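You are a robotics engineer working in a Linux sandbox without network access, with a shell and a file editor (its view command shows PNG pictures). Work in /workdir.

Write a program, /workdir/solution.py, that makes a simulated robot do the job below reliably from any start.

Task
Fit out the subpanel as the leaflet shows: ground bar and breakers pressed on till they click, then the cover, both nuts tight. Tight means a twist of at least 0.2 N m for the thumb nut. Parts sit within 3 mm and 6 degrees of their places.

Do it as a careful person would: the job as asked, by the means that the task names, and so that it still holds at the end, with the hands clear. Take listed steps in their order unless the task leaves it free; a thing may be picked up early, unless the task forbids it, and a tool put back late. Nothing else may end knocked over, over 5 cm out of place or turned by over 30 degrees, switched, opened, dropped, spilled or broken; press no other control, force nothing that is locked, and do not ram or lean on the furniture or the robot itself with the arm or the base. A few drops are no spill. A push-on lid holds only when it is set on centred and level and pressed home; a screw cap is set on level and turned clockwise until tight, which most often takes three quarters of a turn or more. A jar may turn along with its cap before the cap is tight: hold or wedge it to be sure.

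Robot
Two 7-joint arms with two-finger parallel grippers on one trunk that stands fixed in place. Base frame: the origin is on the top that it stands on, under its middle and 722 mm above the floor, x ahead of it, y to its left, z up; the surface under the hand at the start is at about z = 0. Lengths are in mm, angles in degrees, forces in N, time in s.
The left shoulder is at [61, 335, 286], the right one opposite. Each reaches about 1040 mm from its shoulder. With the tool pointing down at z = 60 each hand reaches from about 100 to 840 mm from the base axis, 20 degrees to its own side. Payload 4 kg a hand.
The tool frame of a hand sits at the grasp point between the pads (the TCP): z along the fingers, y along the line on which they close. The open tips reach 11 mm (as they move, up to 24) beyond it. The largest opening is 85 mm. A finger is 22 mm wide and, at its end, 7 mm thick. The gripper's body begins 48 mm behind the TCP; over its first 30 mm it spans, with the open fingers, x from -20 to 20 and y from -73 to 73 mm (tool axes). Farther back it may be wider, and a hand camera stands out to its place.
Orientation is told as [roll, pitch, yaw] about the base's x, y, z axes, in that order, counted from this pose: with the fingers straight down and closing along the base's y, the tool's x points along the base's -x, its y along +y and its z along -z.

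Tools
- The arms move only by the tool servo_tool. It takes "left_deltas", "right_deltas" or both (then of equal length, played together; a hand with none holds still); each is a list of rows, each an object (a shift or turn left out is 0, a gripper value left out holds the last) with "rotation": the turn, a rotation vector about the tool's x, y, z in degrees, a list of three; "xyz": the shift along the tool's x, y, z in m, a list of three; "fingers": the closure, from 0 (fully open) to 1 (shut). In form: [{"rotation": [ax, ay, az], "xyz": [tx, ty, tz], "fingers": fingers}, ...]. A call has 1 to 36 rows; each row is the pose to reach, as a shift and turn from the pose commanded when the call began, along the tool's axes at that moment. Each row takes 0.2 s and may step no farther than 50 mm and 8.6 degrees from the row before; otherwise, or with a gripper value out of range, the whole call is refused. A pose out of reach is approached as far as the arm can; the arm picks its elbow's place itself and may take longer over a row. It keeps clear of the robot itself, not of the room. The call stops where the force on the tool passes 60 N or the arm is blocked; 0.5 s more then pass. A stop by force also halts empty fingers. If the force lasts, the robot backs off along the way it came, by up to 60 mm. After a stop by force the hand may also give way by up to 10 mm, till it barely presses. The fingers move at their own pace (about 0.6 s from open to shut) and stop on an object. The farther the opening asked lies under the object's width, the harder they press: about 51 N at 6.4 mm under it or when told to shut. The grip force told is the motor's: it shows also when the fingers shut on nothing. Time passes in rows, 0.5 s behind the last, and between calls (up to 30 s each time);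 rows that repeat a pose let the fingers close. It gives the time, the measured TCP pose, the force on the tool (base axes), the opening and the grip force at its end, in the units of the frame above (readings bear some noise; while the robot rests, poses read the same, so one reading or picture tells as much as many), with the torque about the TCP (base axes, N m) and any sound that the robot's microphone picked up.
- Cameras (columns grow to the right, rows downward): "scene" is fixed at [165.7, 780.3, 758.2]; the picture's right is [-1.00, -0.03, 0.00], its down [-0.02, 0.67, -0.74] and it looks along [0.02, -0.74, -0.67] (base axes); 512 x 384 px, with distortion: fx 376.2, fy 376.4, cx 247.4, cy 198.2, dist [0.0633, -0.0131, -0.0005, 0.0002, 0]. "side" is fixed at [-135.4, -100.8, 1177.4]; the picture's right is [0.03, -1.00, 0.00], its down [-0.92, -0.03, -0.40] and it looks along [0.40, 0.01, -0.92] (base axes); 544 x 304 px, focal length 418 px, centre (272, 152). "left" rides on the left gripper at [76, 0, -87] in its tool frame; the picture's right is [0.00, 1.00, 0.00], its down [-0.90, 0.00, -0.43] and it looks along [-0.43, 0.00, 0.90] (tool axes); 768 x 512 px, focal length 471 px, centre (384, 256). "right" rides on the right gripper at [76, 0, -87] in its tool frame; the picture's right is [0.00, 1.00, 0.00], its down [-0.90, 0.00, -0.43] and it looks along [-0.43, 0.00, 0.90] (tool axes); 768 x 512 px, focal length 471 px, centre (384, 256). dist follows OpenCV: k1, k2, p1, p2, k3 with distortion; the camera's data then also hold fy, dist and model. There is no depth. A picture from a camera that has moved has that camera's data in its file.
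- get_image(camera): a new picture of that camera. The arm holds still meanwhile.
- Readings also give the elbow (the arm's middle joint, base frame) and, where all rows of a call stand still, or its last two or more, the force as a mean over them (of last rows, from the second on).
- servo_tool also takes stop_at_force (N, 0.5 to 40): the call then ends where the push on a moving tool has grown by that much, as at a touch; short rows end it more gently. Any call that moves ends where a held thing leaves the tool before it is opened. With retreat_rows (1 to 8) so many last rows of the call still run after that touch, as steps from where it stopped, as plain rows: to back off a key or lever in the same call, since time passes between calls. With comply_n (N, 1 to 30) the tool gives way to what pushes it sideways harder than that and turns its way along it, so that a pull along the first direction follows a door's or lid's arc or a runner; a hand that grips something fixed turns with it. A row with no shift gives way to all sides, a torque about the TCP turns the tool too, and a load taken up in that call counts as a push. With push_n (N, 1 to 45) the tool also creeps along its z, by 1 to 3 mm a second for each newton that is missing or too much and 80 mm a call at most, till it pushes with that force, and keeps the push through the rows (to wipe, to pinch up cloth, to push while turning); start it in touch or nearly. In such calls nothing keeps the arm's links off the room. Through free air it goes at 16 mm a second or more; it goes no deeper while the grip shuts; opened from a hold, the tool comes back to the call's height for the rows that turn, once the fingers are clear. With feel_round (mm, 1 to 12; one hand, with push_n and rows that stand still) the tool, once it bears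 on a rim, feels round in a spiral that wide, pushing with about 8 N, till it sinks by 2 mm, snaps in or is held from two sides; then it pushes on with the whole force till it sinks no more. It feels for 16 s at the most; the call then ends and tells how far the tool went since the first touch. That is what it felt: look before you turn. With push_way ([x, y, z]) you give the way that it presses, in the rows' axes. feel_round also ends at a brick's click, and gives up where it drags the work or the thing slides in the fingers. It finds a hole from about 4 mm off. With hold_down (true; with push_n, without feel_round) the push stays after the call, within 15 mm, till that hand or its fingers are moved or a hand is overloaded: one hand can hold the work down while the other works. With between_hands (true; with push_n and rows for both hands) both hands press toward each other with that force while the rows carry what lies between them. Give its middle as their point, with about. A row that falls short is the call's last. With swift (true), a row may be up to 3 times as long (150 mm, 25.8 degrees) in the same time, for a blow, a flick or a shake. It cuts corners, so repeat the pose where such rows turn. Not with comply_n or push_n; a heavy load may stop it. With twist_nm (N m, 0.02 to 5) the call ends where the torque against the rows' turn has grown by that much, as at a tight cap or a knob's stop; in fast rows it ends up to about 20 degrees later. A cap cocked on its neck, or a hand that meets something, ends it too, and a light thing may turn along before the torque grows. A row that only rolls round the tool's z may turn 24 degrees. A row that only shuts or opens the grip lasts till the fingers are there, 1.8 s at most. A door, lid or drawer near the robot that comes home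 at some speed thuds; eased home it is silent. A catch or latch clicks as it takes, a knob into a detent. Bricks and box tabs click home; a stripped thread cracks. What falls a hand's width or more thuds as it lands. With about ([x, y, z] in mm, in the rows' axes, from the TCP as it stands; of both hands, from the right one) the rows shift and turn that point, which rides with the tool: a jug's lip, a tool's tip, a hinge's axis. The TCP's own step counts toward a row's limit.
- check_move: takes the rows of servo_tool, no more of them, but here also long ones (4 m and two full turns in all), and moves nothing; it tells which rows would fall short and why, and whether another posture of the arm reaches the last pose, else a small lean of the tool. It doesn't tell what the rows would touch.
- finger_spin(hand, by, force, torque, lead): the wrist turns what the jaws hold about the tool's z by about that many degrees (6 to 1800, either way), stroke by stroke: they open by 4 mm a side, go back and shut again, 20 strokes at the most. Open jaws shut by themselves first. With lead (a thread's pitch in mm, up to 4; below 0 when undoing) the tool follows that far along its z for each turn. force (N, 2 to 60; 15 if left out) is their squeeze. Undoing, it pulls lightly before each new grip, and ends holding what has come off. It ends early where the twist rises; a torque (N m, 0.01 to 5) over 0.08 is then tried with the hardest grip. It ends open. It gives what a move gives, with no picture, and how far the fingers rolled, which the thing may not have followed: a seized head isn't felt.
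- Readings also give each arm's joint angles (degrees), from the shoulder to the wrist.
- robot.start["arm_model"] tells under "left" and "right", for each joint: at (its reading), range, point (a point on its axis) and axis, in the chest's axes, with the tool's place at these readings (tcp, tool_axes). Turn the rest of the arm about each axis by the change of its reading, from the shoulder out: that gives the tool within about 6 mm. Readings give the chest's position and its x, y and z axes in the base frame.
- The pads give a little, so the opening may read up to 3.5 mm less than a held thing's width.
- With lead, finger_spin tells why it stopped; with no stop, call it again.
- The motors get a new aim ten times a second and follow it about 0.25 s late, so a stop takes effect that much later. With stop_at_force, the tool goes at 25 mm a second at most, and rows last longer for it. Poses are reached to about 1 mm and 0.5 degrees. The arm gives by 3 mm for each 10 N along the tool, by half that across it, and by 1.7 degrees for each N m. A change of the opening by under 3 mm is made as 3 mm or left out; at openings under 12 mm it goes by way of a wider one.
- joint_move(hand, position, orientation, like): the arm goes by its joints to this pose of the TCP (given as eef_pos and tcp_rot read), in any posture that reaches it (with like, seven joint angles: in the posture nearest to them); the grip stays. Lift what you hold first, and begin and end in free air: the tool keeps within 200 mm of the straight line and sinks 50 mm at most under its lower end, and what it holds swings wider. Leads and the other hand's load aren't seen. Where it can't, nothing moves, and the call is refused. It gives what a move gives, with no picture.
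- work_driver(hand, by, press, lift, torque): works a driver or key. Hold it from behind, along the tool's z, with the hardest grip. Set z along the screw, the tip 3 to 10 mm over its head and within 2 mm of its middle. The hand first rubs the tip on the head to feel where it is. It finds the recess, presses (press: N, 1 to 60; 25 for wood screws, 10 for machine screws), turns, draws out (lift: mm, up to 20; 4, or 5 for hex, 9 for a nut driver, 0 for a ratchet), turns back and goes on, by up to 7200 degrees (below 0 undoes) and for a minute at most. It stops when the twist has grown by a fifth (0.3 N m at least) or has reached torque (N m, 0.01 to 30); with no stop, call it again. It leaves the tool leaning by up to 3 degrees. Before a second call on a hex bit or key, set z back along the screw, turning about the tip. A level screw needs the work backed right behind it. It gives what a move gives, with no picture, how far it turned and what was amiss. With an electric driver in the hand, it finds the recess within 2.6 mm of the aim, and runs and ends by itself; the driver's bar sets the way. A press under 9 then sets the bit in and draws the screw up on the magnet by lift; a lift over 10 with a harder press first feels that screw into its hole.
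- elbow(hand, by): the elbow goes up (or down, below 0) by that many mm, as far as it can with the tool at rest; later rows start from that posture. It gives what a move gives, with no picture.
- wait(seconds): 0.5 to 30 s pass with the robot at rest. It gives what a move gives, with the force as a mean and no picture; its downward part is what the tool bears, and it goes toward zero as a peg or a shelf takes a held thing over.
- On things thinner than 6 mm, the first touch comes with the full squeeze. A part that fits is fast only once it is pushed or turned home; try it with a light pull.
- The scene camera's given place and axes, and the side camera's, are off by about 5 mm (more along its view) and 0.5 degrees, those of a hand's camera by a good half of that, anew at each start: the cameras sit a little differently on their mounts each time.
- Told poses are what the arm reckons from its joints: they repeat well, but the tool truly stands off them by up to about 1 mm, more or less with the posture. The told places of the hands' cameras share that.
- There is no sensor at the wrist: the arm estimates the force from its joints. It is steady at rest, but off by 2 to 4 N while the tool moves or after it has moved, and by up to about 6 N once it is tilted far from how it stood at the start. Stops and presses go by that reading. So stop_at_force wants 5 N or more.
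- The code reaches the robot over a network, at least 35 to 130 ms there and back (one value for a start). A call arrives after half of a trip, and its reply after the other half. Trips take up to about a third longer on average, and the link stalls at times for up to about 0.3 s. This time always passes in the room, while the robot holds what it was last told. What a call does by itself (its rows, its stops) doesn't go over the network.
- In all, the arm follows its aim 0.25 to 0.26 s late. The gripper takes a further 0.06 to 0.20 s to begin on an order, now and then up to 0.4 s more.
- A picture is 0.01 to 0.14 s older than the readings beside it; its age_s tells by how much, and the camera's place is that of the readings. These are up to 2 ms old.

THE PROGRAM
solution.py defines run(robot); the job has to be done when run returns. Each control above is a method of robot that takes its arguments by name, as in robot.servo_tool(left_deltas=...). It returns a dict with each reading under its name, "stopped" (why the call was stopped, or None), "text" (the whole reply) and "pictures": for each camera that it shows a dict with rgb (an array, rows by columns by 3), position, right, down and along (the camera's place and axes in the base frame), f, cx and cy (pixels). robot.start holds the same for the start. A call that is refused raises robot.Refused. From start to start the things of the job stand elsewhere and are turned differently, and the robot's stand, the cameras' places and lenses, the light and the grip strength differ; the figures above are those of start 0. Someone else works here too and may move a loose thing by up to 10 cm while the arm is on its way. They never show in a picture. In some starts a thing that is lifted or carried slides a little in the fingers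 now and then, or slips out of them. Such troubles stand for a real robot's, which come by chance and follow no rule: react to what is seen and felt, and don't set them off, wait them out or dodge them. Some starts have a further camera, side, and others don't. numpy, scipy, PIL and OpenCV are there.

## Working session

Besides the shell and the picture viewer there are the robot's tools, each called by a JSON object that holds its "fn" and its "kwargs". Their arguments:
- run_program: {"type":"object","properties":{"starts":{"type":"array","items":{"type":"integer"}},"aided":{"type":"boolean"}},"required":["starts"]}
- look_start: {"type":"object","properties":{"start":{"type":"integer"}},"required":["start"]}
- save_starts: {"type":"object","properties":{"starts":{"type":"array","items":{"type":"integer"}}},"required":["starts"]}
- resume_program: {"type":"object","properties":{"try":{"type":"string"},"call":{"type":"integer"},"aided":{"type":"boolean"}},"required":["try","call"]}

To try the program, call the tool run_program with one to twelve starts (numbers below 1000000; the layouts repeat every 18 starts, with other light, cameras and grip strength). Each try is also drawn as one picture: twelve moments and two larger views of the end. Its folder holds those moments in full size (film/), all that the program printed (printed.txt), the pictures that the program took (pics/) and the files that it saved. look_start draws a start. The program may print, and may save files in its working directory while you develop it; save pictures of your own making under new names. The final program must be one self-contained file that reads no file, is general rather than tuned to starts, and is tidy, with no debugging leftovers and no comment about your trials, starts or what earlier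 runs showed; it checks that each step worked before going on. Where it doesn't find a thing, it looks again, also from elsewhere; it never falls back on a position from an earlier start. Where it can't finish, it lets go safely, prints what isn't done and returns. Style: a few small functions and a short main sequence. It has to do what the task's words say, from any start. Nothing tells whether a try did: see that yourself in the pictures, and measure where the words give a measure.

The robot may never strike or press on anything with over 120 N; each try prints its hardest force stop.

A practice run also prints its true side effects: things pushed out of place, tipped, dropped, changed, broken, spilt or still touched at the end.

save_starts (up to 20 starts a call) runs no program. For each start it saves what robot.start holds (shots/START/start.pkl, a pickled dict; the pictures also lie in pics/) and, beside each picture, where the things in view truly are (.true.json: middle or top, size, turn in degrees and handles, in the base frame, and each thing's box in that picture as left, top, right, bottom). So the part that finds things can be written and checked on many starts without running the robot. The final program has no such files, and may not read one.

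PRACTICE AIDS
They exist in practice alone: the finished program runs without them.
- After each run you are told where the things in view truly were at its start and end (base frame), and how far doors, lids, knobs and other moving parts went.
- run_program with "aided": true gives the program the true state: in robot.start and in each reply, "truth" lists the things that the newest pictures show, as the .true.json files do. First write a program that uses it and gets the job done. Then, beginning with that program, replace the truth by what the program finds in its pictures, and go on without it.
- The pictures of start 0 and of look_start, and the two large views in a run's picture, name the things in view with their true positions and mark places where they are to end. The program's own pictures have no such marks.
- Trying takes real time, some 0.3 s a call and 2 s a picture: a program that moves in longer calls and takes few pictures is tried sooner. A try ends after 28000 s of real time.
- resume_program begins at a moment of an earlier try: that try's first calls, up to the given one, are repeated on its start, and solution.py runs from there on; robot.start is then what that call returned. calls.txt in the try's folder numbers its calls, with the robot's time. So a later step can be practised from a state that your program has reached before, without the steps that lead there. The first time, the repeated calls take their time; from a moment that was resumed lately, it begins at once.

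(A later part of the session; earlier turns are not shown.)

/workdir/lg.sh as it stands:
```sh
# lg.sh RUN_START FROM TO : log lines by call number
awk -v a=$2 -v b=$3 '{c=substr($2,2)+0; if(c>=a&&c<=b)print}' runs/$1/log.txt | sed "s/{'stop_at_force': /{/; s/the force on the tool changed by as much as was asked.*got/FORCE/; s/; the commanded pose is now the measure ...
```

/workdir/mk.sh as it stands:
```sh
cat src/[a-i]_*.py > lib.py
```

```bash
cd /workdir && sh lg.sh 014_start86 750 785 520 | grep -v "pic \|seen" ; echo; sh lg.sh 014_start87 736 748 520 | grep -v "pic \|seen"; echo;  sh lg.sh 014_start81 722 774 420 | grep -v "pic \|seen\|joint"
```

```text
 1650 c750 joint r [731.2 -56.4 206.0 -2.1 -16.1 59.2] F [0.4 1.0 0.5] w 26.4 
 1652 c751 joint r [757.2 -55.4 136.5 0.0 -10.2 59.7] F [-0.1 -0.1 0.2] w 26.4 
 1652 c752 HELD thum met 0.86 moved [0.2 0.4 0.1 -0.1 0.0 0.1]
 1653 c753 servo r [756.8 -54.9 136.4 0.0 -10.2 59.7] F [0.1 0.0 0.2] w 26.4 
 1655 c754 servo r [757.0 -55.4 118.7 0.0 -10.2 59.7] F [-0.4 -0.6 0.4] w 26.4 {8} 
 1656 c755 servo r [757.8 -54.4 119.1 -0.1 -10.2 59.7] F [-0.2 -0.4 0.1] w 26.4 
 1656 c756 servo r [757.2 -55.3 118.7 0.0 -10.2 59.7] F [0.1 -0.9 0.6] w 26.4 
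 1658 c757 servo r [756.9 -55.4 111.4 0.1 -10.1 59.7] F [-1.8 -1.3 0.6] w 26.4 {8} stopped in row 8 (right hand): FORCE 
 1658 c757 LOWER thum gap 11.68 off [-0.5 -0.2 11.7 0.2 -0.0 -0.1]
 1676 c758 servo r [756.0 -55.6 103.4 0.0 -10.8 56.2] F [-3.2 3.8 7.1] w 26.0 {'feel_round': 3} ['the right tool went since the first touch: [-0.5 0.0 -1.2]']
 1732 c759 finge r [756.5 -55.4 114.2 -3.1 10.3 -143.5] F [0.7 -1.0 0.2] w 0.0 {'by': 720} the grip shut on nothing ['fingers rolled: 418.0' 'strokes: 4' 'stopped: the grip shut on nothing']
 1734 c760 finge r [756.7 -55.4 114.2 -3.1 10.3 -143.5] F [0.8 -0.8 -0.3] w 0.0 {'by': 720} the jaws are shut and hold nothing ['fingers rolled: 0.0' 'strokes: 0' 'stopped: the jaws are shut and hold nothing']
 1736 c761 finge r [756.7 -55.4 114.2 -3.1 10.3 -143.5] F [0.9 -0.8 -0.4] w 0.0 {'by': 720} the jaws are shut and hold nothing ['fingers rolled: 0.0' 'strokes: 0' 'stopped: the jaws are shut and hold nothing']
 1738 c762 finge r [756.7 -55.4 114.2 -3.1 10.3 -143.5] F [1.0 -0.9 -0.4] w 0.0 {'by': 720} the jaws are shut and hold nothing ['fingers rolled: 0.0' 'strokes: 0' 'stopped: the jaws are shut and hold nothing']
 1740 c763 finge r [756.8 -55.4 114.2 -3.1 10.3 -143.5] F [1.0 -0.9 -0.4] w 0.0 {'by': 720} the jaws are shut and hold nothing ['fingers rolled: 0.0' 'strokes: 0' 'stopped: the jaws are shut and hold nothing']
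 1742 c764 finge r [756.8 -55.4 114.2 -3.1 10.3 -143.5] F [1.1 -0.9 -0.5] w 0.0 {'by': 720} the jaws are shut and hold nothing ['fingers rolled: 0.0' 'strokes: 0' 'stopped: the jaws are shut and hold nothing']
 1744 c765 finge r [756.8 -55.4 114.2 -3.1 10.3 -143.5] F [1.0 -0.9 -0.5] w 0.0 {'by': 720} the jaws are shut and hold nothing ['fingers rolled: 0.0' 'strokes: 0' 'stopped: the jaws are shut and hold nothing']
 1746 c766 finge r [756.8 -55.4 114.2 -3.1 10.3 -143.5] F [1.0 -0.8 -0.4] w 0.0 {'by': 720} the jaws are shut and hold nothing ['fingers rolled: 0.0' 'strokes: 0' 'stopped: the jaws are shut and hold nothing']
 1748 c767 finge r [756.8 -55.4 114.2 -3.1 10.3 -143.5] F [1.0 -0.8 -0.5] w 0.0 {'by': -598} the jaws are shut and hold nothing ['fingers rolled: 0.0' 'strokes: 0' 'stopped: the jaws are shut and hold nothing']
 1750 c768 servo r [756.7 -55.4 114.1 -3.1 10.3 -143.5] F [1.0 -1.2 -1.0] w 34.0 
 1751 c769 servo r [754.9 -58.0 144.8 -3.1 10.3 -143.5] F [1.5 0.6 0.2] w 34.0 
 1751 c769 PRINT Setback: the thumb nut did not come tight.
 1751 c769 INSPECT [760.0 -51.0 68.0] 3 ['thum']
 1753 c770 servo r [754.7 -57.8 143.8 -3.1 10.3 -143.5] F [1.4 0.5 0.2] w 85.0 
 1754 c771 joint r [812.5 -66.5 289.1 -0.1 25.3 -150.1] F [0.9 -0.4 -1.3] w 85.0 
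 1757 c773 joint r [704.0 -9.0 289.8 -0.1 25.7 -120.0] F [1.4 0.2 -1.6] w 85.0 
 1759 c775 joint r [704.0 -147.6 289.1 0.1 25.4 -120.1] F [0.7 1.2 -1.2] w 85.0 
 1759 c776 ASKEW thum 3 [760.0 -51.0 83.0] [762.1 -49.4 71.0 -8.5 -6.7 86.4] 0.48
 1759 c776 PLAN thumb nut right w26 sp16 lean 16/10 cost 98 [762.1 -49.4 71.0 -8.5 -6.7 86.4] -> SEAT [759.5 -51.3 68.4 0.1 -0.1 -0.1] cpu 0
 1766 c777 servo r [704.2 -147.4 288.9 0.1 25.3 -120.1] F [0.6 1.1 -1.2] w 41.6 
 1769 c778 joint r [757.5 -62.3 137.2 10.9 11.5 -62.2] F [0.0 -0.1 0.6] w 41.6 
 1770 c780 servo r [757.5 -62.4 137.4 10.9 11.5 -62.3] F [0.0 -0.1 0.7] w 41.6 
 1771 c781 servo r [757.5 -62.5 137.2 10.9 11.5 -62.3] F [0.0 -0.1 0.6] w 41.6 
 1774 c782 servo r [759.1 -56.9 100.6 10.9 11.5 -62.3] F [0.2 -0.4 0.9] w 41.6 {10} 
 1775 c783 servo r [758.2 -57.4 102.3 10.7 11.5 -61.9] F [-2.0 -1.5 2.2] w 27.6 
 1776 c784 servo r [758.1 -56.6 102.9 9.0 11.5 -62.7] F [2.3 0.1 0.0] w 27.6 stopped in row 3 (right hand): the arm was blocked 
 1776 c784 PRINT Setback: the right hand did not arrive: stopped in row 3 (right hand): the arm was blocked.
 1777 c785 servo r [758.1 -56.6 102.9 9.0 11.5 -62.7] F [2.9 0.1 0.9] w 27.6 

 1697 c736 joint l [299.4 89.1 134.2 0.4 -0.1 59.7] F [0.7 0.3 -0.4] w 26.7 
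 1697 c737 HELD thum met 0.78 moved [-0.6 0.6 -0.3 -0.1 -0.2 -0.0]
 1699 c738 servo l [301.0 89.6 134.4 0.5 -0.1 59.8] F [0.3 0.1 -0.3] w 26.7 
 1701 c739 servo l [300.7 90.6 116.1 0.3 0.3 59.8] F [1.6 -0.8 0.4] w 26.7 {8} 
 1701 c740 servo l [301.0 90.4 116.5 0.2 0.3 59.8] F [1.6 -0.9 0.4] w 26.7 
 1703 c741 servo l [301.1 89.8 111.2 0.2 0.3 59.8] F [2.0 -0.6 0.5] w 26.7 {8} stopped in row 6 (left hand): FORCE 
 1703 c741 LOWER thum gap 13.65 off [0.5 0.2 13.7 -0.1 -0.2 0.0]
 1706 c742 servo l [300.2 90.1 103.7 0.1 0.0 59.7] F [1.5 -0.4 0.8] w 26.7 {'feel_round': 3} stopped in row 2 (left hand): it sank and bears again or is held from two sides ['the left tool went since the first touch: [-0.9 0.2 -7.3]' 'stopped in row 2 (left hand): it sank and bears again or is held from two sides; the commanded pose is now the measured one']
 1766 c743 finge l [300.6 90.5 100.6 0.1 -0.2 59.9] F [1.2 0.0 -0.1] w 40.5 {'by': 720} ['fingers rolled: 720.0' 'strokes: 6']
 1824 c744 finge l [300.7 90.3 99.3 0.9 0.5 59.8] F [0.8 0.6 -1.4] w 40.5 {'by': 720} ['fingers rolled: 720.0' 'strokes: 6']
 1854 c745 finge l [300.7 90.7 97.9 1.5 0.2 89.6] F [0.1 -0.1 -0.2] w 26.4 {'by': 720} it has come off its thread and is still held ['heard: pop' 'fingers rolled: 330.0' 'strokes: 4' 'stopped: it has come off its thread and is still held']
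 1895 c746 finge l [300.7 90.7 97.4 1.3 0.2 99.3] F [1.1 0.9 -1.2] w 39.3 {'by': 720} the twist at the wrist rose to the torque asked for ['fingers rolled: 399.0' 'strokes: 5' 'stopped: the twist at the wrist rose to the torque asked for']
 1896 c747 servo l [300.6 91.0 134.8 1.2 0.2 99.3] F [1.9 1.1 -0.8] w 39.3 
 1896 c747 PRINT The subpanel is fitted out.
 1899 c748 joint l [384.6 215.9 369.7 -9.5 4.6 131.1] F [0.0 -0.8 -1.4] w 39.3 

 1553 c722 servo r [300.5 49.5 103.6 0.1 -0.3 -179.7] F [0.5 -0.5 -0.3] w 26.3 {'feel_round': 3} stopped in row 2 (right hand): it sank and bears again or is held from two sides ['the right tool went since the first touch: [1.1 -0.6 -8.0]' 'stopped in row 2 (right hand): it sank and bears again or is held from two sides; the commanded pose is now the measured one']
 1612 c723 finge r [299.5 49.5 101.4 0.6 -0.8 180.0] F [-0.6 -0.2 -0.2] w 40.3 {'by': 720} ['fingers rolled: 720.0' 'strokes: 6']
 1672 c724 finge r [300.6 49.9 99.2 1.5 -0.8 179.7] F [0.6 -1.4 -0.7] w 39.2 {'by': 720} ['fingers rolled: 720.0' 'strokes: 6']
 1738 c725 finge r [300.5 49.7 97.2 0.9 -1.1 -178.6] F [-0.1 -0.3 -1.3] w 39.2 {'by': 720} the twist at the wrist rose to the torque asked for ['fingers rolled: 693.0' 'strokes: 7' 'stopped: the twist at the wrist rose to the torque asked for']
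 1740 c726 servo r [301.4 50.4 135.2 0.9 -1.1 -178.6] F [-0.1 -1.4 -1.8] w 39.2 
 1740 c726 PLAN thumb nut right w26 sp16 lean 0/0 cost 77 [327.9 292.2 0.0 0.0 0.0 54.4] -> SEAT [299.6 -208.4 66.6 0.1 0.0 -89.9] cpu 2
 1743 c727 servo r [301.3 50.3 135.0 0.9 -1.1 -178.6] F [-0.1 -1.4 -1.7] w 42.3 
 1752 c732 servo r [328.0 292.2 134.9 0.1 -0.1 -65.6] F [-0.1 -1.3 -0.7] w 42.3 
 1753 c733 servo r [324.6 292.7 133.8 0.0 -0.1 -61.5] F [0.2 -0.8 -0.3] w 42.3 
 1758 c734 servo r [325.0 293.1 28.8 0.0 -0.1 -61.6] F [0.4 -0.8 1.2] w 42.0 {10} 
 1759 c735 servo r [324.9 293.1 29.7 0.0 -0.1 -61.6] F [0.3 -1.1 1.2] w 0.0 
 1760 c736 servo r [324.9 293.1 29.7 0.0 -0.1 -61.6] F [0.3 -1.1 1.3] w 42.3 
 1760 c736 PRINT Setback: the fingers missed the thumb nut.
 1763 c737 servo r [325.0 292.9 127.6 0.0 -0.1 -61.6] F [1.7 0.1 -1.8] w 42.3 
 1763 c737 PLAN thumb nut right w26 sp16 lean 0/0 cost 77 [325.0 293.2 0.0 0.0 0.0 58.2] -> SEAT [299.6 -208.4 66.6 0.1 0.0 -89.9] cpu 2
 1766 c738 servo r [325.0 292.9 127.6 0.0 -0.1 -61.6] F [1.6 0.1 -1.8] w 42.3 
 1768 c740 PRINT Setback: the thumb nut does not lie as expected.
 1768 c740 INSPECT [325.0 293.0 9.0] 3 ['thum']
 1776 c743 servo l [228.8 328.5 578.2 -7.5 18.5 156.9] F [0.4 -2.2 1.0] w 85.0 
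 1781 c746 PLAN thumb nut right w26 sp16 lean 0/0 cost 75 [366.8 245.5 0.0 0.0 0.0 31.0] -> SEAT [299.6 -208.4 66.6 0.1 0.0 -89.9] cpu 2
 1790 c749 servo r [228.8 -328.7 578.3 7.5 18.6 -157.5] F [-0.6 -0.3 1.5] w 42.3 
 1797 c753 servo r [366.7 245.4 134.6 0.0 0.1 -89.1] F [-1.5 0.8 -0.1] w 42.3 
 1797 c754 servo r [364.3 246.1 134.4 -0.0 0.1 -87.2] F [-1.0 0.6 -0.4] w 42.3 
 1802 c755 servo r [364.8 245.2 29.1 -0.0 0.1 -87.2] F [-0.6 -1.3 0.5] w 42.3 {10} 
 1804 c756 servo r [364.8 245.2 29.3 -0.0 0.1 -87.2] F [-0.7 -1.3 0.6] w 26.0 
 1806 c757 servo r [364.9 245.4 135.3 -0.0 0.2 -87.2] F [-0.3 -1.7 0.5] w 26.0 
 1806 c758 HELD thum met 0.87 moved [0.2 -0.5 0.7 0.1 0.4 0.0]
 1813 c762 HELD thum met 0.78 moved [-0.6 0.6 -0.1 -0.1 -0.2 -0.0]
 1816 c763 servo r [300.3 -208.1 134.8 0.1 -0.3 150.0] F [0.6 -0.3 -1.0] w 26.0 
 1818 c764 servo r [299.2 -208.2 115.5 -0.1 -0.0 150.0] F [-0.5 -2.4 2.0] w 26.0 {8} 
 1818 c765 servo r [299.6 -208.2 115.2 -0.1 -0.0 150.0] F [-0.5 -2.1 2.4] w 26.0 
 1821 c766 servo r [300.2 -208.7 103.3 0.0 -0.0 150.0] F [-0.2 0.5 1.6] w 26.0 {8} stopped in row 10 (right hand): FORCE 
 1821 c766 LOWER thum gap 6.85 off [0.5 0.6 6.9 0.1 -0.0 -0.1]
 1871 c767 finge r [300.0 -208.9 100.3 0.5 0.1 -30.2] F [1.7 -0.7 1.0] w 39.2 {'by': 720} ['fingers rolled: 720.0' 'strokes: 5']
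 1931 c768 finge r [299.8 -208.5 97.5 0.3 -0.8 -30.1] F [0.6 -0.4 0.9] w 39.2 {'by': 720} ['fingers rolled: 720.0' 'strokes: 5']
 1990 c769 finge r [299.8 -208.1 95.4 -0.6 -0.9 -30.3] F [-2.8 0.4 2.4] w 39.2 {'by': 720} ['fingers rolled: 720.0' 'strokes: 5']
 2019 c770 finge r [300.1 -208.3 96.8 0.4 0.9 150.4] F [-1.0 -0.7 2.0] w 26.0 {'by': 720} it has come off its thread and is still held ['heard: pop' 'fingers rolled: 0.0' 'strokes: 1' 'stopped: it has come off its thread and is still held']
 2030 c771 finge r [299.8 -208.2 96.6 -0.3 1.1 139.4] F [1.1 0.1 0.6] w 39.2 {'by': 720} the twist at the wrist rose to the torque asked for ['fingers rolled: 2.0' 'strokes: 2' 'stopped: the twist at the wrist rose to the torque asked for']
 2031 c772 servo r [299.2 -208.5 134.8 -0.3 1.1 139.3] F [-0.9 -1.9 0.3] w 39.2 
 2031 c772 PRINT The subpanel is fitted out.
 2037 c774 END cpu 337.78
```

```bash
cd /workdir && sh lg.sh 014_start87 522 537 620 | grep -v "pic \|seen"; for s in 73 74 78 79 81 82 84 86 87 89; do grep feel_round runs/014_start$s/log.txt | sed 's/, / /g; s/  */ /g; s/stopped in row 2 ([a-z]* hand)://g; s/; the commanded pose is now the measured one//g' | cut -c1-330; done
```

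```text
 1101 c522 joint l [399.9 218.5 236.4 -2.3 9.0 144.6] F [1.0 -0.6 -2.2] w 42.0 
 1104 c523 joint l [274.4 206.1 177.1 -0.4 -0.2 90.2] F [2.3 0.5 -1.7] w 42.0 
 1104 c524 HELD 15 A met 0.74 moved [-1.1 -0.7 -0.4 0.2 -0.6 -0.2]
 1106 c525 servo l [274.6 206.0 176.8 -0.5 0.3 89.8] F [2.2 0.3 -1.4] w 42.0 
 1108 c526 servo l [275.3 206.2 154.2 -0.5 0.2 89.7] F [0.8 -0.3 -0.8] w 42.0 {8} 
 1109 c527 servo l [273.8 206.2 153.7 -0.5 0.2 89.7] F [1.1 -0.1 -0.9] w 42.0 
 1110 c528 servo l [274.0 206.2 153.7 -0.5 0.2 89.8] F [1.1 -0.2 -0.8] w 42.0 
 1110 c529 servo l [275.1 206.3 154.7 -0.5 0.2 89.8] F [1.3 0.1 -1.3] w 42.0 
 1111 c530 servo l [274.0 206.0 153.5 -0.5 0.2 89.7] F [1.9 -0.1 -1.2] w 42.0 
 1113 c531 servo l [274.2 206.1 135.8 -0.5 0.2 89.7] F [1.2 0.1 -1.7] w 42.0 {8} stopped in row 6 (left hand): FORCE 
 1113 c531 LOWER 15 A gap 47.94 off [-0.0 -0.3 47.9 0.2 0.2 -0.0]
 1122 c532 servo l [275.6 208.4 89.2 0.2 1.5 89.6] F [1.0 -0.5 1.5] w 42.0 {'feel_round': 3} stopped in row 2 (left hand): it sank and bears again or is held from two sides ['the left tool went since the first touch: [1.1 2.7 0.2]' 'heard: pop' 'stopped in row 2 (left hand): it sank and bears again or is held from two sides; the commanded pose is now the measured one']
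 1123 c533 servo l [275.6 207.9 89.0 0.2 1.4 89.7] F [0.5 -1.4 5.9] w 42.0 ['heard: snap']
 1124 c534 servo l [275.6 208.0 89.2 0.2 1.4 89.7] F [1.0 -2.8 1.2] w 42.0 
 1125 c535 servo l [275.1 209.1 89.0 0.2 1.4 89.4] F [1.9 0.4 1.0] w 48.0 
 1128 c536 servo l [275.5 210.9 177.3 0.2 1.5 89.4] F [0.9 0.7 -1.2] w 48.0 
 1128 c536 PLAN 15 A breaker left w72 sp16 lean 30/60 cost 256 [380.8 503.8 12.2 154.0 -90.0 0.0] -> [330.0 540.0 0.0 0.0 0.0 0.0] cpu 2
 1131 c537 servo l [275.3 210.9 176.8 0.2 1.4 89.4] F [0.9 0.6 -1.2] w 85.0 
 1151 c541 servo l [273.6 -243.2 89.1 0.0 -0.3 -90.0] F [0.7 1.5 -0.7] w 42.1 {'feel_round': 3}  it sank and bears again or is held from two sides ['the left tool went since the first touch: [0.6 -1.0 -60.8]' ' it sank and bears again or is held from two sides']
 1496 c720 servo l [300.1 -50.2 103.3 0.1 0.0 90.0] F [2.8 -2.0 -0.5] w 26.8 {'feel_round': 3}  it sank and bears again or is held from two sides ['the left tool went since the first touch: [1.0 -1.1 -8.1]' ' it sank and bears again or is held from two sides']
 914 c417 servo r [223.6 -94.6 89.0 0.2 1.6 -89.9] F [-0.8 -0.5 1.4] w 42.1 {'feel_round': 3}  it sank and bears again or is held from two sides ['the right tool went since the first touch: [-0.1 -3.6 -60.7]' ' it sank and bears again or is held from two sides']
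 1329 c620 servo l [223.4 -141.8 88.6 0.1 0.1 90.2] F [1.1 0.0 0.4] w 42.1 {'feel_round': 3}  it sank and bears again or is held from two sides ['the left tool went since the first touch: [-1.1 1.1 -60.7]' ' it sank and bears again or is held from two sides']
 1806 c853 servo r [249.0 -1.5 103.4 0.0 0.1 30.0] F [0.7 1.1 0.2] w 26.5 {'feel_round': 3}  it sank and bears again or is held from two sides ['the right tool went since the first touch: [-0.5 -1.0 -7.6]' ' it sank and bears again or is held from two sides']
 667 c310 servo l [271.2 158.8 89.2 1.6 0.1 -89.7] F [-0.2 0.5 0.1] w 42.0 {'feel_round': 3}  it sank and bears again or is held from two sides ['the left tool went since the first touch: [-1.3 -1.2 -60.4]' ' it sank and bears again or is held from two sides']
 787 c369 servo l [272.8 133.7 92.5 0.9 0.3 -89.7] F [-0.9 2.3 1.6] w 42.0 {'feel_round': 3}  it sank and bears again or is held from two sides ['the left tool went since the first touch: [0.0 -0.4 -60.6]' ' it sank and bears again or is held from two sides']
 1246 c577 servo l [271.5 107.8 95.4 1.3 0.1 -89.7] F [-0.7 1.2 2.0] w 42.0 {'feel_round': 3}  it sank and bears again or is held from two sides ['the left tool went since the first touch: [0.2 -1.2 -60.6]' ' it sank and bears again or is held from two sides']
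 1710 c800 servo r [299.5 248.2 103.9 -0.0 -0.6 90.6] F [-0.3 -1.0 -0.8] w 26.9 {'feel_round': 3}  it sank and bears again or is held from two sides ['the right tool went since the first touch: [0.7 -2.1 -8.0]' ' it sank and bears again or is held from two sides']
 1173 c542 servo l [273.8 6.1 88.7 0.3 0.2 -89.9] F [0.4 1.2 3.3] w 42.1 {'feel_round': 3}  it sank and bears again or is held from two sides ['the left tool went since the first touch: [0.0 -1.3 -60.7]' ' it sank and bears again or is held from two sides']
 654 c282 servo r [271.9 -43.2 89.0 1.4 1.4 -89.9] F [-0.5 -0.1 0.5] w 42.0 {'feel_round': 3}  it sank and bears again or is held from two sides ['the right tool went since the first touch: [-0.7 -2.0 -60.5]' ' it sank and bears again or is held from two sides']
 777 c344 servo l [274.1 -68.2 88.4 0.5 -0.3 -90.3] F [0.7 -0.5 3.9] w 42.0 {'feel_round': 3}  it sank and bears again or is held from two sides ['the left tool went since the first touch: [-1.5 -1.2 -60.9]' ' it sank and bears again or is held from two sides']
 1138 c511 servo l [275.6 -92.6 88.5 -0.2 0.5 90.4] F [-1.1 -0.2 3.3] w 42.0 {'feel_round': 3}  it sank and bears again or is held from two sides ['the left tool went since the first touch: [1.0 1.3 -60.7]' ' it sank and bears again or is held from two sides']
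 1553 c722 servo r [300.5 49.5 103.6 0.1 -0.3 -179.7] F [0.5 -0.5 -0.3] w 26.3 {'feel_round': 3}  it sank and bears again or is held from two sides ['the right tool went since the first touch: [1.1 -0.6 -8.0]' ' it sank and bears again or is held from two sides']
 1218 c588 servo r [300.1 48.4 103.9 0.1 0.1 88.7] F [0.1 0.4 0.3] w 26.8 {'feel_round': 3}  it sank and bears again or is held from two sides ['the right tool went since the first touch: [-1.8 -1.0 -8.0]' ' it sank and bears again or is held from two sides']
 1455 c614 servo l [299.3 -208.5 103.5 -0.1 0.1 -30.6] F [0.9 1.1 2.3] w 26.8 {'feel_round': 3}  it sank and bears again or is held from two sides ['the left tool went since the first touch: [0.9 1.8 -8.0]' ' it sank and bears again or is held from two sides']
 1430 c732 servo r [502.5 -51.1 103.1 -0.4 0.3 -179.9] F [0.7 -1.0 1.1] w 26.8 {'feel_round': 3}  it sank and bears again or is held from two sides ['the right tool went since the first touch: [1.5 0.0 -8.0]' ' it sank and bears again or is held from two sides']
 1676 c758 servo r [756.0 -55.6 103.4 0.0 -10.8 56.2] F [-3.2 3.8 7.1] w 26.0 {'feel_round': 3} ['the right tool went since the first touch: [-0.5 0.0 -1.2]']
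 1122 c532 servo l [275.6 208.4 89.2 0.2 1.5 89.6] F [1.0 -0.5 1.5] w 42.0 {'feel_round': 3}  it sank and bears again or is held from two sides ['the left tool went since the first touch: [1.1 2.7 0.2]' 'heard: pop' ' it sank and bears again or is held from two sides']
 1706 c742 servo l [300.2 90.1 103.7 0.1 0.0 59.7] F [1.5 -0.4 0.8] w 26.7 {'feel_round': 3}  it sank and bears again or is held from two sides ['the left tool went since the first touch: [-0.9 0.2 -7.3]' ' it sank and bears again or is held from two sides']
 362 c160 servo l [629.0 -0.4 53.3 -0.6 1.3 179.4] F [0.6 -0.9 1.8] w 11.9 {'feel_round': 3}  it sank and bears again or is held from two sides ['the left tool went since the first touch: [-1.6 0.5 0.6]' ' it sank and bears again or is held from two sides']
 1653 c746 servo r [753.2 -50.9 104.6 0.8 -11.6 -0.8] F [-1.9 1.6 0.9] w 26.2 {'feel_round': 3}  it sank and bears again or is held from two sides ['the right tool went since the first touch: [-0.5 0.0 -0.3]' 'stops so far: 2' ' it sank and bears again or is held from two sides']
```

```bash
cd /workdir
for x in "73 563 570" "74 651 657" "80 360 366" "81 366 372"; do set -- $x; sh lg.sh 014_start$1 $2 $3 200 | grep -v "pic \|seen"; echo; done; sh lg.sh 014_start89 652 668 200| grep -v "pic \|seen"; grep -h REFUSED runs/014_*/log.txt | sed 's/, / /g; s/\.0//g; s/  */ /g' | cut -c1-230 | sed 's/joint_move was refused://' | awk 'NR%2==1'
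```

```text
 1185 c563 HELD 15 A met 0.62 moved [7.4 -2.0 -10.2 1.7 -3.9 1.2]
 1189 c564 joint l [233.5 2.5 130.2 0.0 0.2 157.4] F [-0.4 0.2 -1.7] w 48.1 
 1192 c565 joint l [294.2 38.5 129.5 -0.1 0.2 124.0] F [2.1 -0.2 -3.1] w 48.1 
 1195 c566 joint l [347.2 84.8 130.1 0.0 0.2 90.1] F [1.2 0.0 -0.9] w 48.1 
 1195 c567 HELD 15 A met 0.57 moved [0.0 -0.9 0.2 -0.1 0.2 0.0]
 1197 c568 servo l [344.5 91.3 130.5 1.5 3.9 91.1] F [1.6 1.5 -2.1] w 48.1 
 1203 c569 servo l [344.1 92.4 29.3 1.4 3.3 91.3] F [0.5 0.5 1.4] w 48.1 {8} stopped in row 26 (left hand): FORCE 
 1203 c569 LOWER 15 A gap 14.86 off [15.0 -0.2 0.2 0.3 0.2 0.5]
 1203 c569 PRINT Setback: something is in the way on the bench.
 1204 c570 servo l [344.0 92.2 29.3 1.4 3.3 91.2] F [0.8 1.1 1.4] w 48.1 

 1392 c651 HELD 15 A met 0.65 moved [9.1 -2.3 -10.6 2.0 -4.3 1.6]
 1394 c652 servo r [447.9 223.6 129.1 1.7 4.4 -178.3] F [1.6 0.1 -1.8] w 48.0 
 1400 c653 servo r [447.2 224.5 29.4 1.8 4.2 -178.1] F [-0.9 -0.8 3.7] w 48.0 {8} 
 1401 c654 servo r [447.2 224.5 29.3 1.8 4.2 -178.2] F [-0.9 -0.7 3.6] w 48.0 
 1402 c655 servo r [447.1 224.4 29.2 1.7 4.3 -178.2] F [-0.5 -0.3 3.4] w 48.0 
 1404 c656 servo r [447.0 224.8 25.1 1.4 4.4 -178.2] F [-0.9 0.1 -1.2] w 48.0 {8} stopped in row 7 (right hand): FORCE 
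 1404 c656 LOWER 15 A gap 12.08 off [11.9 0.1 0.6 0.3 0.7 0.2]
 1404 c656 PRINT Setback: something is in the way on the bench.
 1405 c657 servo r [446.6 223.6 25.5 1.9 4.6 -178.6] F [-0.4 1.2 -0.7] w 48.0 

 725 c360 joint l [309.5 56.1 130.2 -0.1 -0.2 166.4] F [0.0 -0.8 -0.5] w 48.0 
 728 c361 joint l [298.4 60.3 129.9 -0.1 0.1 -142.1] F [-2.3 2.0 -1.3] w 48.0 
 731 c362 joint l [287.0 64.8 129.1 -0.1 0.2 -90.1] F [0.7 0.4 -2.0] w 48.0 
 731 c363 HELD 20 A met 0.65 moved [0.5 -0.5 0.0 0.0 -0.2 0.1]
 734 c364 servo l [287.1 49.5 129.0 -0.2 0.3 -89.6] F [0.2 1.2 -1.5] w 48.0 
 740 c365 servo l [286.9 50.0 24.7 -0.1 0.3 -89.7] F [-1.2 0.5 -0.4] w 48.0 {8} stopped in row 28 (left hand): FORCE 
 740 c365 LOWER 20 A gap 22.35 off [22.3 -0.0 0.1 -0.1 -0.0 0.0]
 740 c365 PRINT Setback: something is in the way on the bench.
 741 c366 servo l [286.9 50.0 24.7 -0.1 0.3 -89.7] F [-1.1 0.4 -0.4] w 48.0 

 820 c366 servo l [433.0 360.9 129.0 1.6 1.8 91.2] F [1.1 -2.3 2.5] w 47.9 
 825 c367 servo l [433.2 361.0 27.1 1.5 1.6 91.2] F [0.9 -0.1 2.7] w 47.9 {8} 
 826 c368 servo l [433.1 361.0 27.1 1.5 1.6 91.2] F [0.4 -0.7 3.5] w 47.9 
 827 c369 servo l [433.0 362.3 27.2 1.6 1.6 91.2] F [0.4 -1.0 2.5] w 47.9 
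 828 c370 servo l [432.9 361.4 27.0 1.6 1.6 91.3] F [-0.3 -0.4 2.5] w 47.9 
 829 c371 servo l [432.9 361.2 26.6 1.4 1.6 91.4] F [0.0 -0.8 2.0] w 47.9 {8} stopped in row 4 (left hand): FORCE 
 829 c371 LOWER 20 A gap 11.88 off [12.0 0.3 -0.3 0.3 0.0 0.2]
 829 c371 PRINT Setback: something is in the way on the bench.
 830 c372 servo l [432.8 361.2 26.6 1.4 1.6 91.4] F [0.0 -0.7 1.6] w 47.9 

 1284 c652 joint r [896.5 -179.5 138.9 -3.0 -39.2 35.6] F [-2.6 0.4 1.2] w 75.2 
 1286 c654 servo r [896.5 -179.3 139.0 -3.0 -39.2 35.7] F [-2.4 0.2 1.2] w 75.2 
 1287 c655 servo r [894.9 -182.2 138.6 -3.1 -39.2 35.7] F [-1.4 -0.5 1.9] w 75.2 
 1292 c656 servo r [927.6 -161.6 38.7 -3.0 -39.2 35.7] F [-1.3 -0.5 2.4] w 75.2 {10} 
 1294 c657 servo r [927.4 -162.0 38.9 -3.0 -39.2 35.4] F [-2.1 -0.7 2.9] w 59.8 
 1296 c658 servo r [926.8 -161.8 134.9 -2.9 -39.0 35.4] F [-2.1 -0.1 -2.3] w 59.8 
 1296 c659 HELD cove met 0.93 moved [0.1 -0.5 -0.2 0.2 -0.3 0.2]
 1299 c660 joint r [903.7 -171.6 141.3 -2.7 -37.1 35.2] F [-0.1 0.3 -4.0] w 59.8 stopped (right hand): the arm was blocked 
 1299 c660 PRINT Setback: the right arm was stopped: stopped (right hand): the arm was blocked.
 1299 c661 servo r [888.2 -174.7 64.5 2.7 -33.6 30.6] F [3.5 3.4 -1.4] w 60.9 stopped in row 2 (right hand): the arm was blocked 
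 1300 c662 servo r [873.4 -177.2 74.1 6.6 -29.5 27.6] F [-0.1 -0.4 -0.7] w 60.5 
 1303 c663 joint r [866.6 -171.7 259.9 4.1 -39.3 29.4] F [-1.6 0.3 -4.2] w 60.5 
 1306 c664 joint r [701.3 -97.6 242.8 -16.2 -15.5 97.2] F [-0.7 0.1 -1.7] w 60.5 
 1310 c665 joint r [520.1 -94.3 230.3 -4.6 -0.9 159.7] F [-1.5 0.1 -4.4] w 60.5 
 1313 c666 joint r [363.0 -158.8 234.7 5.5 -12.5 -135.5] F [-3.0 1.4 -5.0] w 60.5 
 1314 c667 joint r [268.7 -242.1 131.6 -0.3 -39.8 -134.3] F [-1.2 1.4 -5.1] w 60.5 
 1320 c668 servo r [269.5 -241.3 25.8 -0.2 -40.2 -134.3] F [-3.1 1.0 -2.5] w 59.8 {8} stopped in row 24 (right hand): FORCE 
 473 c195 REFUSED left  it found no way there; nothing moved [85 -8 2 112 -17 87 98] [117 -20 0 131 -21 84 128] w 85
 495 c205 REFUSED left  it found no way there; nothing moved [116 -16 -1 99 -27 84 121] [117 -20 0 131 -21 84 128] w 85
 545 c230 REFUSED right  it found no way there; nothing moved [4 -25 1 75 2 110 118] [23 -17 53 124 -0 88 146] w 85
 446 c200 REFUSED left the 40 A breaker slipped out [-47 25 -3 120 -78 41 -51] [-47 25 -5 117 -72 44 -54] w 6.3
 856 c405 REFUSED left the 20 A breaker slipped out [-25 20 2 121 -2 38 -34] [-24 20 2 121 -1 38 -20] w 21.2
 1339 c623 REFUSED left the 15 A breaker slipped out [-27 50 -1 77 -13 95 -15] [] w 0
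 1321 c610 REFUSED left the 15 A breaker slipped out [28 39 0 97 -0 44 -24] [] w 40.8
 1792 c794 REFUSED right the thumb nut slipped out [13 58 -16 52 9 57 42] [13 51 -19 58 13 55 32] w 0
 1861 c838 REFUSED right the thumb nut slipped out [22 59 2 45 -4 64 44] [25 52 3 52 -5 63 53] w 0
 1927 c879 REFUSED right the thumb nut slipped out [21 54 -3 54 4 55 -13] [11 33 -35 98 31 45 -43] w 0
 1998 c923 REFUSED right the thumb nut slipped out [22 62 -2 39 2 71 13] [24 57 0 41 -0 71 18] w 0
 2068 c962 REFUSED right the thumb nut slipped out [20 53 -2 58 -1 50 -3] [9 29 -39 106 35 42 -46] w 0
 764 c355 REFUSED right the 20 A breaker slipped out [14 24 1 100 -1 56 -68] [23 27 2 94 -1 58 -54] w 30.9
 1803 c800 REFUSED right the thumb nut slipped out [23 65 -3 34 6 75 142] [25 54 -2 47 1 72 104] w 0
 1904 c848 REFUSED right the thumb nut slipped out [22 63 -0 36 -1 73 13] [24 58 1 39 -3 73 18] w 0
 1982 c890 REFUSED right the thumb nut slipped out [22 59 2 42 -4 68 21] [23 56 1 44 -3 68 24] w 0
 2057 c931 REFUSED right the thumb nut slipped out [24 63 2 37 -2 73 2] [25 58 2 39 -1 74 9] w 0
 2123 c970 REFUSED right the thumb nut slipped out [22 58 1 46 -4 64 8] [23 55 1 47 -4 65 11] w 0
```

```bash
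cd /workdir && cat t12.py; for s in 73 74 78 79 80 81 82 84 86 87 89; do awk -v s=$s '/PLAN/{p=$0; sub(/.*PLAN/,"",p); p=substr(p,1,44)} /  pic /{n=$4} /HELD/{ if($6<0.7 && $4!="thum" || $7<0.7 && $7>0 && $6=="met") {l=$0; sub(/.*HELD/,"",l); print s, n, p, "|", l}}' runs/014_start$s/log.txt; done | sed 's/, / /g' | cut -c1-150
```

```text
from rp import *
import sys,mont
ims=[]
for a in sys.argv[1:]:
    run,n=a.split(':'); r=Run(run); v=r.view(int(n)); h=v.hand; t=h.held; P0=h.pose@t.place
    r.bench.picture=lambda h:v; 
    try: L.look_at_held(r.bench,h)
    except L.Setback as e: print(e)
    P1=h.pose@t.place; print(a,L.step_between(np.eye(4),inv:=t.place@np.linalg.inv(np.linalg.inv(h.pose)@P0)))
    im=(255*(v.rgb[...,::-1]/255.)**.7).astype(np.uint8).copy()
    for P,c in ((P0,(255,0,255)),(P1,(0,255,255))):
        for p in L.outline(v,t.kind.model,P)[1]: cv2.circle(im,tuple(np.round(p).astype(int)),1,c,-1)
    ims.append(im[:,100:668])
mont.mont(ims,'v/m.png',3)
73 44  20 A breaker left w72 sp16 lean 45/45 cost  |  20 A met 0.63 moved [-0.1 -0.1 -1.1 -0.1 0.4 0.0]
73 45  20 A breaker left w72 sp16 lean 45/45 cost  |  20 A met 0.64 moved [-1.0 0.1 -0.4 -0.0 -0.4 -0.1]
73 63  15 A breaker left w42 sp16 lean 0/0 cost 79 |  15 A met 0.68 moved [0.0 -0.3 -0.2 0.0 -0.5 -0.0]
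73 71  15 A breaker left w48 sp16 lean 0/0 cost 29 |  15 A met 0.62 moved [7.4 -2.0 -10.2 1.7 -3.9 1.2]
73 72  15 A breaker left w48 sp16 lean 0/0 cost 29 |  15 A met 0.57 moved [0.0 -0.9 0.2 -0.1 0.2 0.0]
73 75  15 A breaker right w72 sp16 lean 45/45 cost |  15 A met 0.66 moved [0.5 -0.3 -0.2 0.3 0.1 0.1]
74 77  20 A breaker left w72 sp16 lean 45/45 cost  |  20 A met 0.68 moved [-0.0 0.4 -0.4 -0.0 0.2 0.1]
74 78  20 A breaker left w72 sp16 lean 45/45 cost  |  20 A met 0.67 moved [-1.7 0.2 -0.4 -0.2 -0.5 -0.4]
74 86  20 A breaker right w72 sp16 lean 45/45 cost |  20 A met 0.69 moved [0.6 -0.7 0.0 0.1 0.2 0.2]
74 87  20 A breaker right w72 sp16 lean 45/45 cost |  20 A met 0.63 moved [0.7 0.4 0.5 -0.0 0.3 0.0]
74 98  15 A breaker right w48 sp16 lean 0/0 cost 2 |  15 A met 0.69 moved [-0.1 0.1 -0.1 -0.0 -0.1 0.1]
74 99  15 A breaker right w48 sp16 lean 0/0 cost 2 |  15 A met 0.65 moved [9.1 -2.3 -10.6 2.0 -4.3 1.6]
74 111  15 A breaker left w72 sp16 lean 45/45 cost  |  15 A met 0.69 moved [0.3 0.9 -0.2 0.1 0.0 0.3]
74 112  15 A breaker left w72 sp16 lean 45/45 cost  |  15 A met 0.68 moved [-1.4 -0.3 -0.3 -0.4 -0.3 -0.4]
78 48  20 A breaker left w72 sp16 lean 45/45 cost  |  20 A met 0.66 moved [-1.6 1.0 0.1 0.5 -0.9 0.2]
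78 71  15 A breaker right w48 sp16 lean 0/0 cost 4 |  15 A met 0.59 moved [0.1 0.5 0.0 -0.2 0.0 0.1]
78 72  15 A breaker right w48 sp16 lean 0/0 cost 4 |  15 A met 0.63 moved [0.5 -0.2 0.3 0.0 0.4 0.1]
78 74  15 A breaker right w72 sp16 lean 30/60 cost |  15 A met 0.69 moved [-0.2 0.2 0.2 -0.3 -0.9 -0.2]
78 83  15 A breaker left w72 sp16 lean 45/45 cost  |  15 A met 0.65 moved [0.1 -0.3 -0.2 0.5 0.0 -0.1]
78 84  15 A breaker left w72 sp16 lean 45/45 cost  |  15 A met 0.69 moved [-1.3 1.0 0.1 0.4 -0.7 0.1]
78 88  15 A breaker left w72 sp16 lean 45/45 cost  |  15 A met 0.66 moved [-0.4 0.1 0.4 -0.0 -0.2 0.2]
78 97  15 A breaker left w72 sp16 lean 45/45 cost  |  15 A met 0.63 moved [0.0 0.5 0.2 -0.0 -0.0 0.0]
78 98  15 A breaker left w72 sp16 lean 45/45 cost  |  15 A met 0.68 moved [-1.5 0.9 0.2 0.3 -0.6 0.4]
79 63  20 A breaker left w72 sp16 lean 30/30 cost  |  20 A met 0.56 moved [-0.1 0.5 0.1 0.1 2.9 -0.1]
79 64  20 A breaker left w72 sp16 lean 30/30 cost  |  20 A met 0.57 moved [0.0 -0.6 -0.0 -0.1 0.1 0.1]
79 85  15 A breaker left w72 sp16 lean 60/30 cost  |  15 A met 0.63 moved [0.4 0.3 -0.2 -0.3 -0.1 0.0]
79 86  15 A breaker left w72 sp16 lean 60/30 cost  |  15 A met 0.54 moved [-1.5 -0.8 -0.6 0.4 -0.3 -0.0]
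79 97  15 A breaker left w72 sp16 lean 45/45 cost  |  15 A met 0.63 moved [-1.4 -0.3 -0.0 0.4 -0.9 0.1]
80 35  20 A breaker right w72 sp16 lean 45/45 cost |  20 A met 0.63 moved [-0.4 0.7 -0.7 -0.3 0.1 0.1]
80 36  20 A breaker right w72 sp16 lean 45/45 cost |  20 A met 0.65 moved [-0.2 -0.4 -0.2 -0.1 0.1 0.0]
80 41  20 A breaker right w72 sp16 lean 45/45 cost |  20 A met 0.62 moved [0.5 0.1 -0.1 0.4 0.3 -0.2]
80 42  20 A breaker right w72 sp16 lean 45/45 cost |  20 A met 0.65 moved [-0.5 0.0 -0.2 0.4 -0.4 0.3]
80 47  20 A breaker left w48 sp16 lean 0/0 cost 38 |  20 A met 0.63 moved [14.5 0.9 -22.4 -0.1 0.1 0.1]
80 48  20 A breaker left w48 sp16 lean 0/0 cost 38 |  20 A met 0.65 moved [0.5 -0.5 0.0 0.0 -0.2 0.1]
80 51  20 A breaker left w72 sp16 lean 45/45 cost  |  20 A met 0.69 moved [-0.1 -0.2 -0.3 0.1 0.2 -0.1]
80 60  15 A breaker right w72 sp16 lean 45/45 cost |  15 A met 0.62 moved [0.3 -0.6 -0.2 0.2 0.3 -0.0]
80 69  15 A breaker left w72 sp16 lean 45/45 cost  |  15 A met 0.66 moved [-0.3 -0.4 -0.6 0.0 0.0 0.1]
80 78  15 A breaker left w72 sp16 lean 45/45 cost  |  15 A met 0.65 moved [0.1 1.0 -0.4 -0.0 0.3 0.4]
80 82  15 A breaker right w42 sp16 lean 0/0 cost 6 |  15 A met 0.69 moved [-0.2 0.3 -0.0 -0.1 -0.3 -0.1]
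81 45  20 A breaker left w72 sp16 lean 45/45 cost  |  20 A met 0.68 moved [-0.8 -0.1 -0.1 0.2 -0.3 0.2]
81 50  20 A breaker left w48 sp16 lean 0/0 cost 27 |  20 A met 0.6 moved [6.5 -2.7 -9.1 1.7 -1.6 1.4]
81 51  20 A breaker left w48 sp16 lean 0/0 cost 27 |  20 A met 0.63 moved [0.1 -0.7 -0.4 -0.1 -0.3 -0.5]
81 54  20 A breaker left w72 sp16 lean 45/45 cost  |  20 A met 0.65 moved [-0.2 -1.1 0.7 0.2 -0.2 -0.1]
81 55  20 A breaker left w72 sp16 lean 45/45 cost  |  20 A met 0.69 moved [-1.5 0.4 -0.2 0.1 -0.5 0.1]
81 63  15 A breaker left w72 sp16 lean 45/45 cost  |  15 A met 0.69 moved [-0.2 -0.3 0.8 -0.0 -0.3 -0.2]
82 30  40 A breaker right w72 sp16 lean 60/30 cost |  40 A met 0.62 moved [-0.2 -0.2 0.1 0.1 -0.5 0.2]
82 44  20 A breaker left w72 sp16 lean 45/45 cost  |  20 A met 0.69 moved [0.7 0.2 -0.5 0.3 0.3 0.0]
82 45  20 A breaker left w72 sp16 lean 45/45 cost  |  20 A met 0.69 moved [-0.7 -0.3 -0.2 -0.2 -0.3 -0.1]
82 58  15 A breaker right w72 sp16 lean 45/45 cost |  15 A met 0.62 moved [-1.1 -0.3 0.5 0.0 -1.2 0.3]
82 59  15 A breaker right w72 sp16 lean 45/45 cost |  15 A met 0.61 moved [-0.6 -0.1 0.1 0.0 -0.2 -0.4]
84 46  20 A breaker left w72 sp16 lean 45/45 cost  |  20 A met 0.67 moved [0.0 -0.4 -1.4 0.4 0.5 -0.1]
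84 47  20 A breaker left w72 sp16 lean 45/45 cost  |  20 A met 0.63 moved [-1.6 0.7 -0.6 0.3 -0.7 0.4]
84 55  15 A breaker left w72 sp16 lean 45/45 cost  |  15 A met 0.68 moved [0.9 -0.5 -0.9 0.3 0.7 0.0]
84 56  15 A breaker left w72 sp16 lean 45/45 cost  |  15 A met 0.65 moved [-1.8 0.7 -1.1 0.5 -0.9 0.3]
86 30  40 A breaker left w72 sp16 lean 45/45 cost  |  40 A met 0.69 moved [-1.4 0.9 -0.2 -0.3 0.1 -0.2]
86 35  20 A breaker right w72 sp16 lean 45/45 cost |  20 A met 0.66 moved [0.5 0.2 -1.0 0.1 0.7 0.1]
86 36  20 A breaker right w72 sp16 lean 45/45 cost |  20 A met 0.66 moved [0.7 -0.0 -0.0 -0.0 -0.1 0.1]
86 41  20 A breaker right w72 sp16 lean 45/45 cost |  20 A met 0.66 moved [0.3 0.3 -0.5 -0.1 0.2 0.1]
86 50  20 A breaker right w72 sp16 lean 60/30 cost |  20 A met 0.66 moved [1.0 0.3 -0.4 -0.0 -0.0 0.0]
86 51  20 A breaker right w72 sp16 lean 60/30 cost |  20 A met 0.64 moved [0.3 -0.2 0.4 0.2 0.1 0.1]
87 56  20 A breaker left w72 sp16 lean 45/45 cost  |  20 A met 0.66 moved [-0.1 0.4 -0.1 -0.3 -0.3 0.0]
87 57  20 A breaker left w72 sp16 lean 45/45 cost  |  20 A met 0.66 moved [-1.3 0.2 -0.0 0.0 -0.6 0.1]
87 78  15 A breaker left w42 sp16 lean 0/0 cost 62 |  15 A met 0.66 moved [-1.3 0.1 6.5 -0.1 -1.1 0.4]
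89 29  40 A breaker left w48 sp16 lean 0/0 cost 30 |  40 A met 0.65 moved [-0.5 -0.5 2.0 -0.5 -1.6 -0.0]
89 30  40 A breaker left w48 sp16 lean 0/0 cost 30 |  40 A met 0.62 moved [0.1 -0.5 0.0 -0.1 0.2 -0.1]
89 44  20 A breaker right w72 sp16 lean 45/45 cost |  20 A met 0.64 moved [0.5 -0.2 -1.1 0.1 0.7 0.1]
89 50  20 A breaker right w48 sp16 lean 15/15 cost |  20 A met 0.65 moved [-0.6 -0.2 -0.2 0.4 -0.3 0.4]
89 68  15 A breaker left w72 sp16 lean 45/45 cost  |  15 A met 0.69 moved [1.0 -0.9 -0.3 -0.1 0.4 -0.2]
89 74  15 A breaker right w72 sp16 lean 15/15 cost |  15 A met 0.55 moved [-0.3 0.3 -0.4 -0.0 0.7 0.1]
```

```bash
cd /workdir && sh mk.sh && python3 t12.py 014_start73:71 014_start80:47 014_start79:63 014_start79:86 014_start73:44 014_start87:78 2>&1 | cut -c1-150
```

```text
014_start73:71 [  7.42  -1.99 -10.16   1.68  -3.95   1.15]
014_start80:47 [ 14.52   0.94 -22.35  -0.11   0.12   0.14]
014_start79:63 [-0.12  0.52  0.07  0.06  2.9  -0.08]
014_start79:86 [-1.51 -0.76 -0.56  0.4  -0.27 -0.02]
014_start73:44 [-0.12 -0.14 -1.14 -0.15  0.43  0.04]
014_start87:78 [-1.26  0.14  6.54 -0.09 -1.13  0.37]
```

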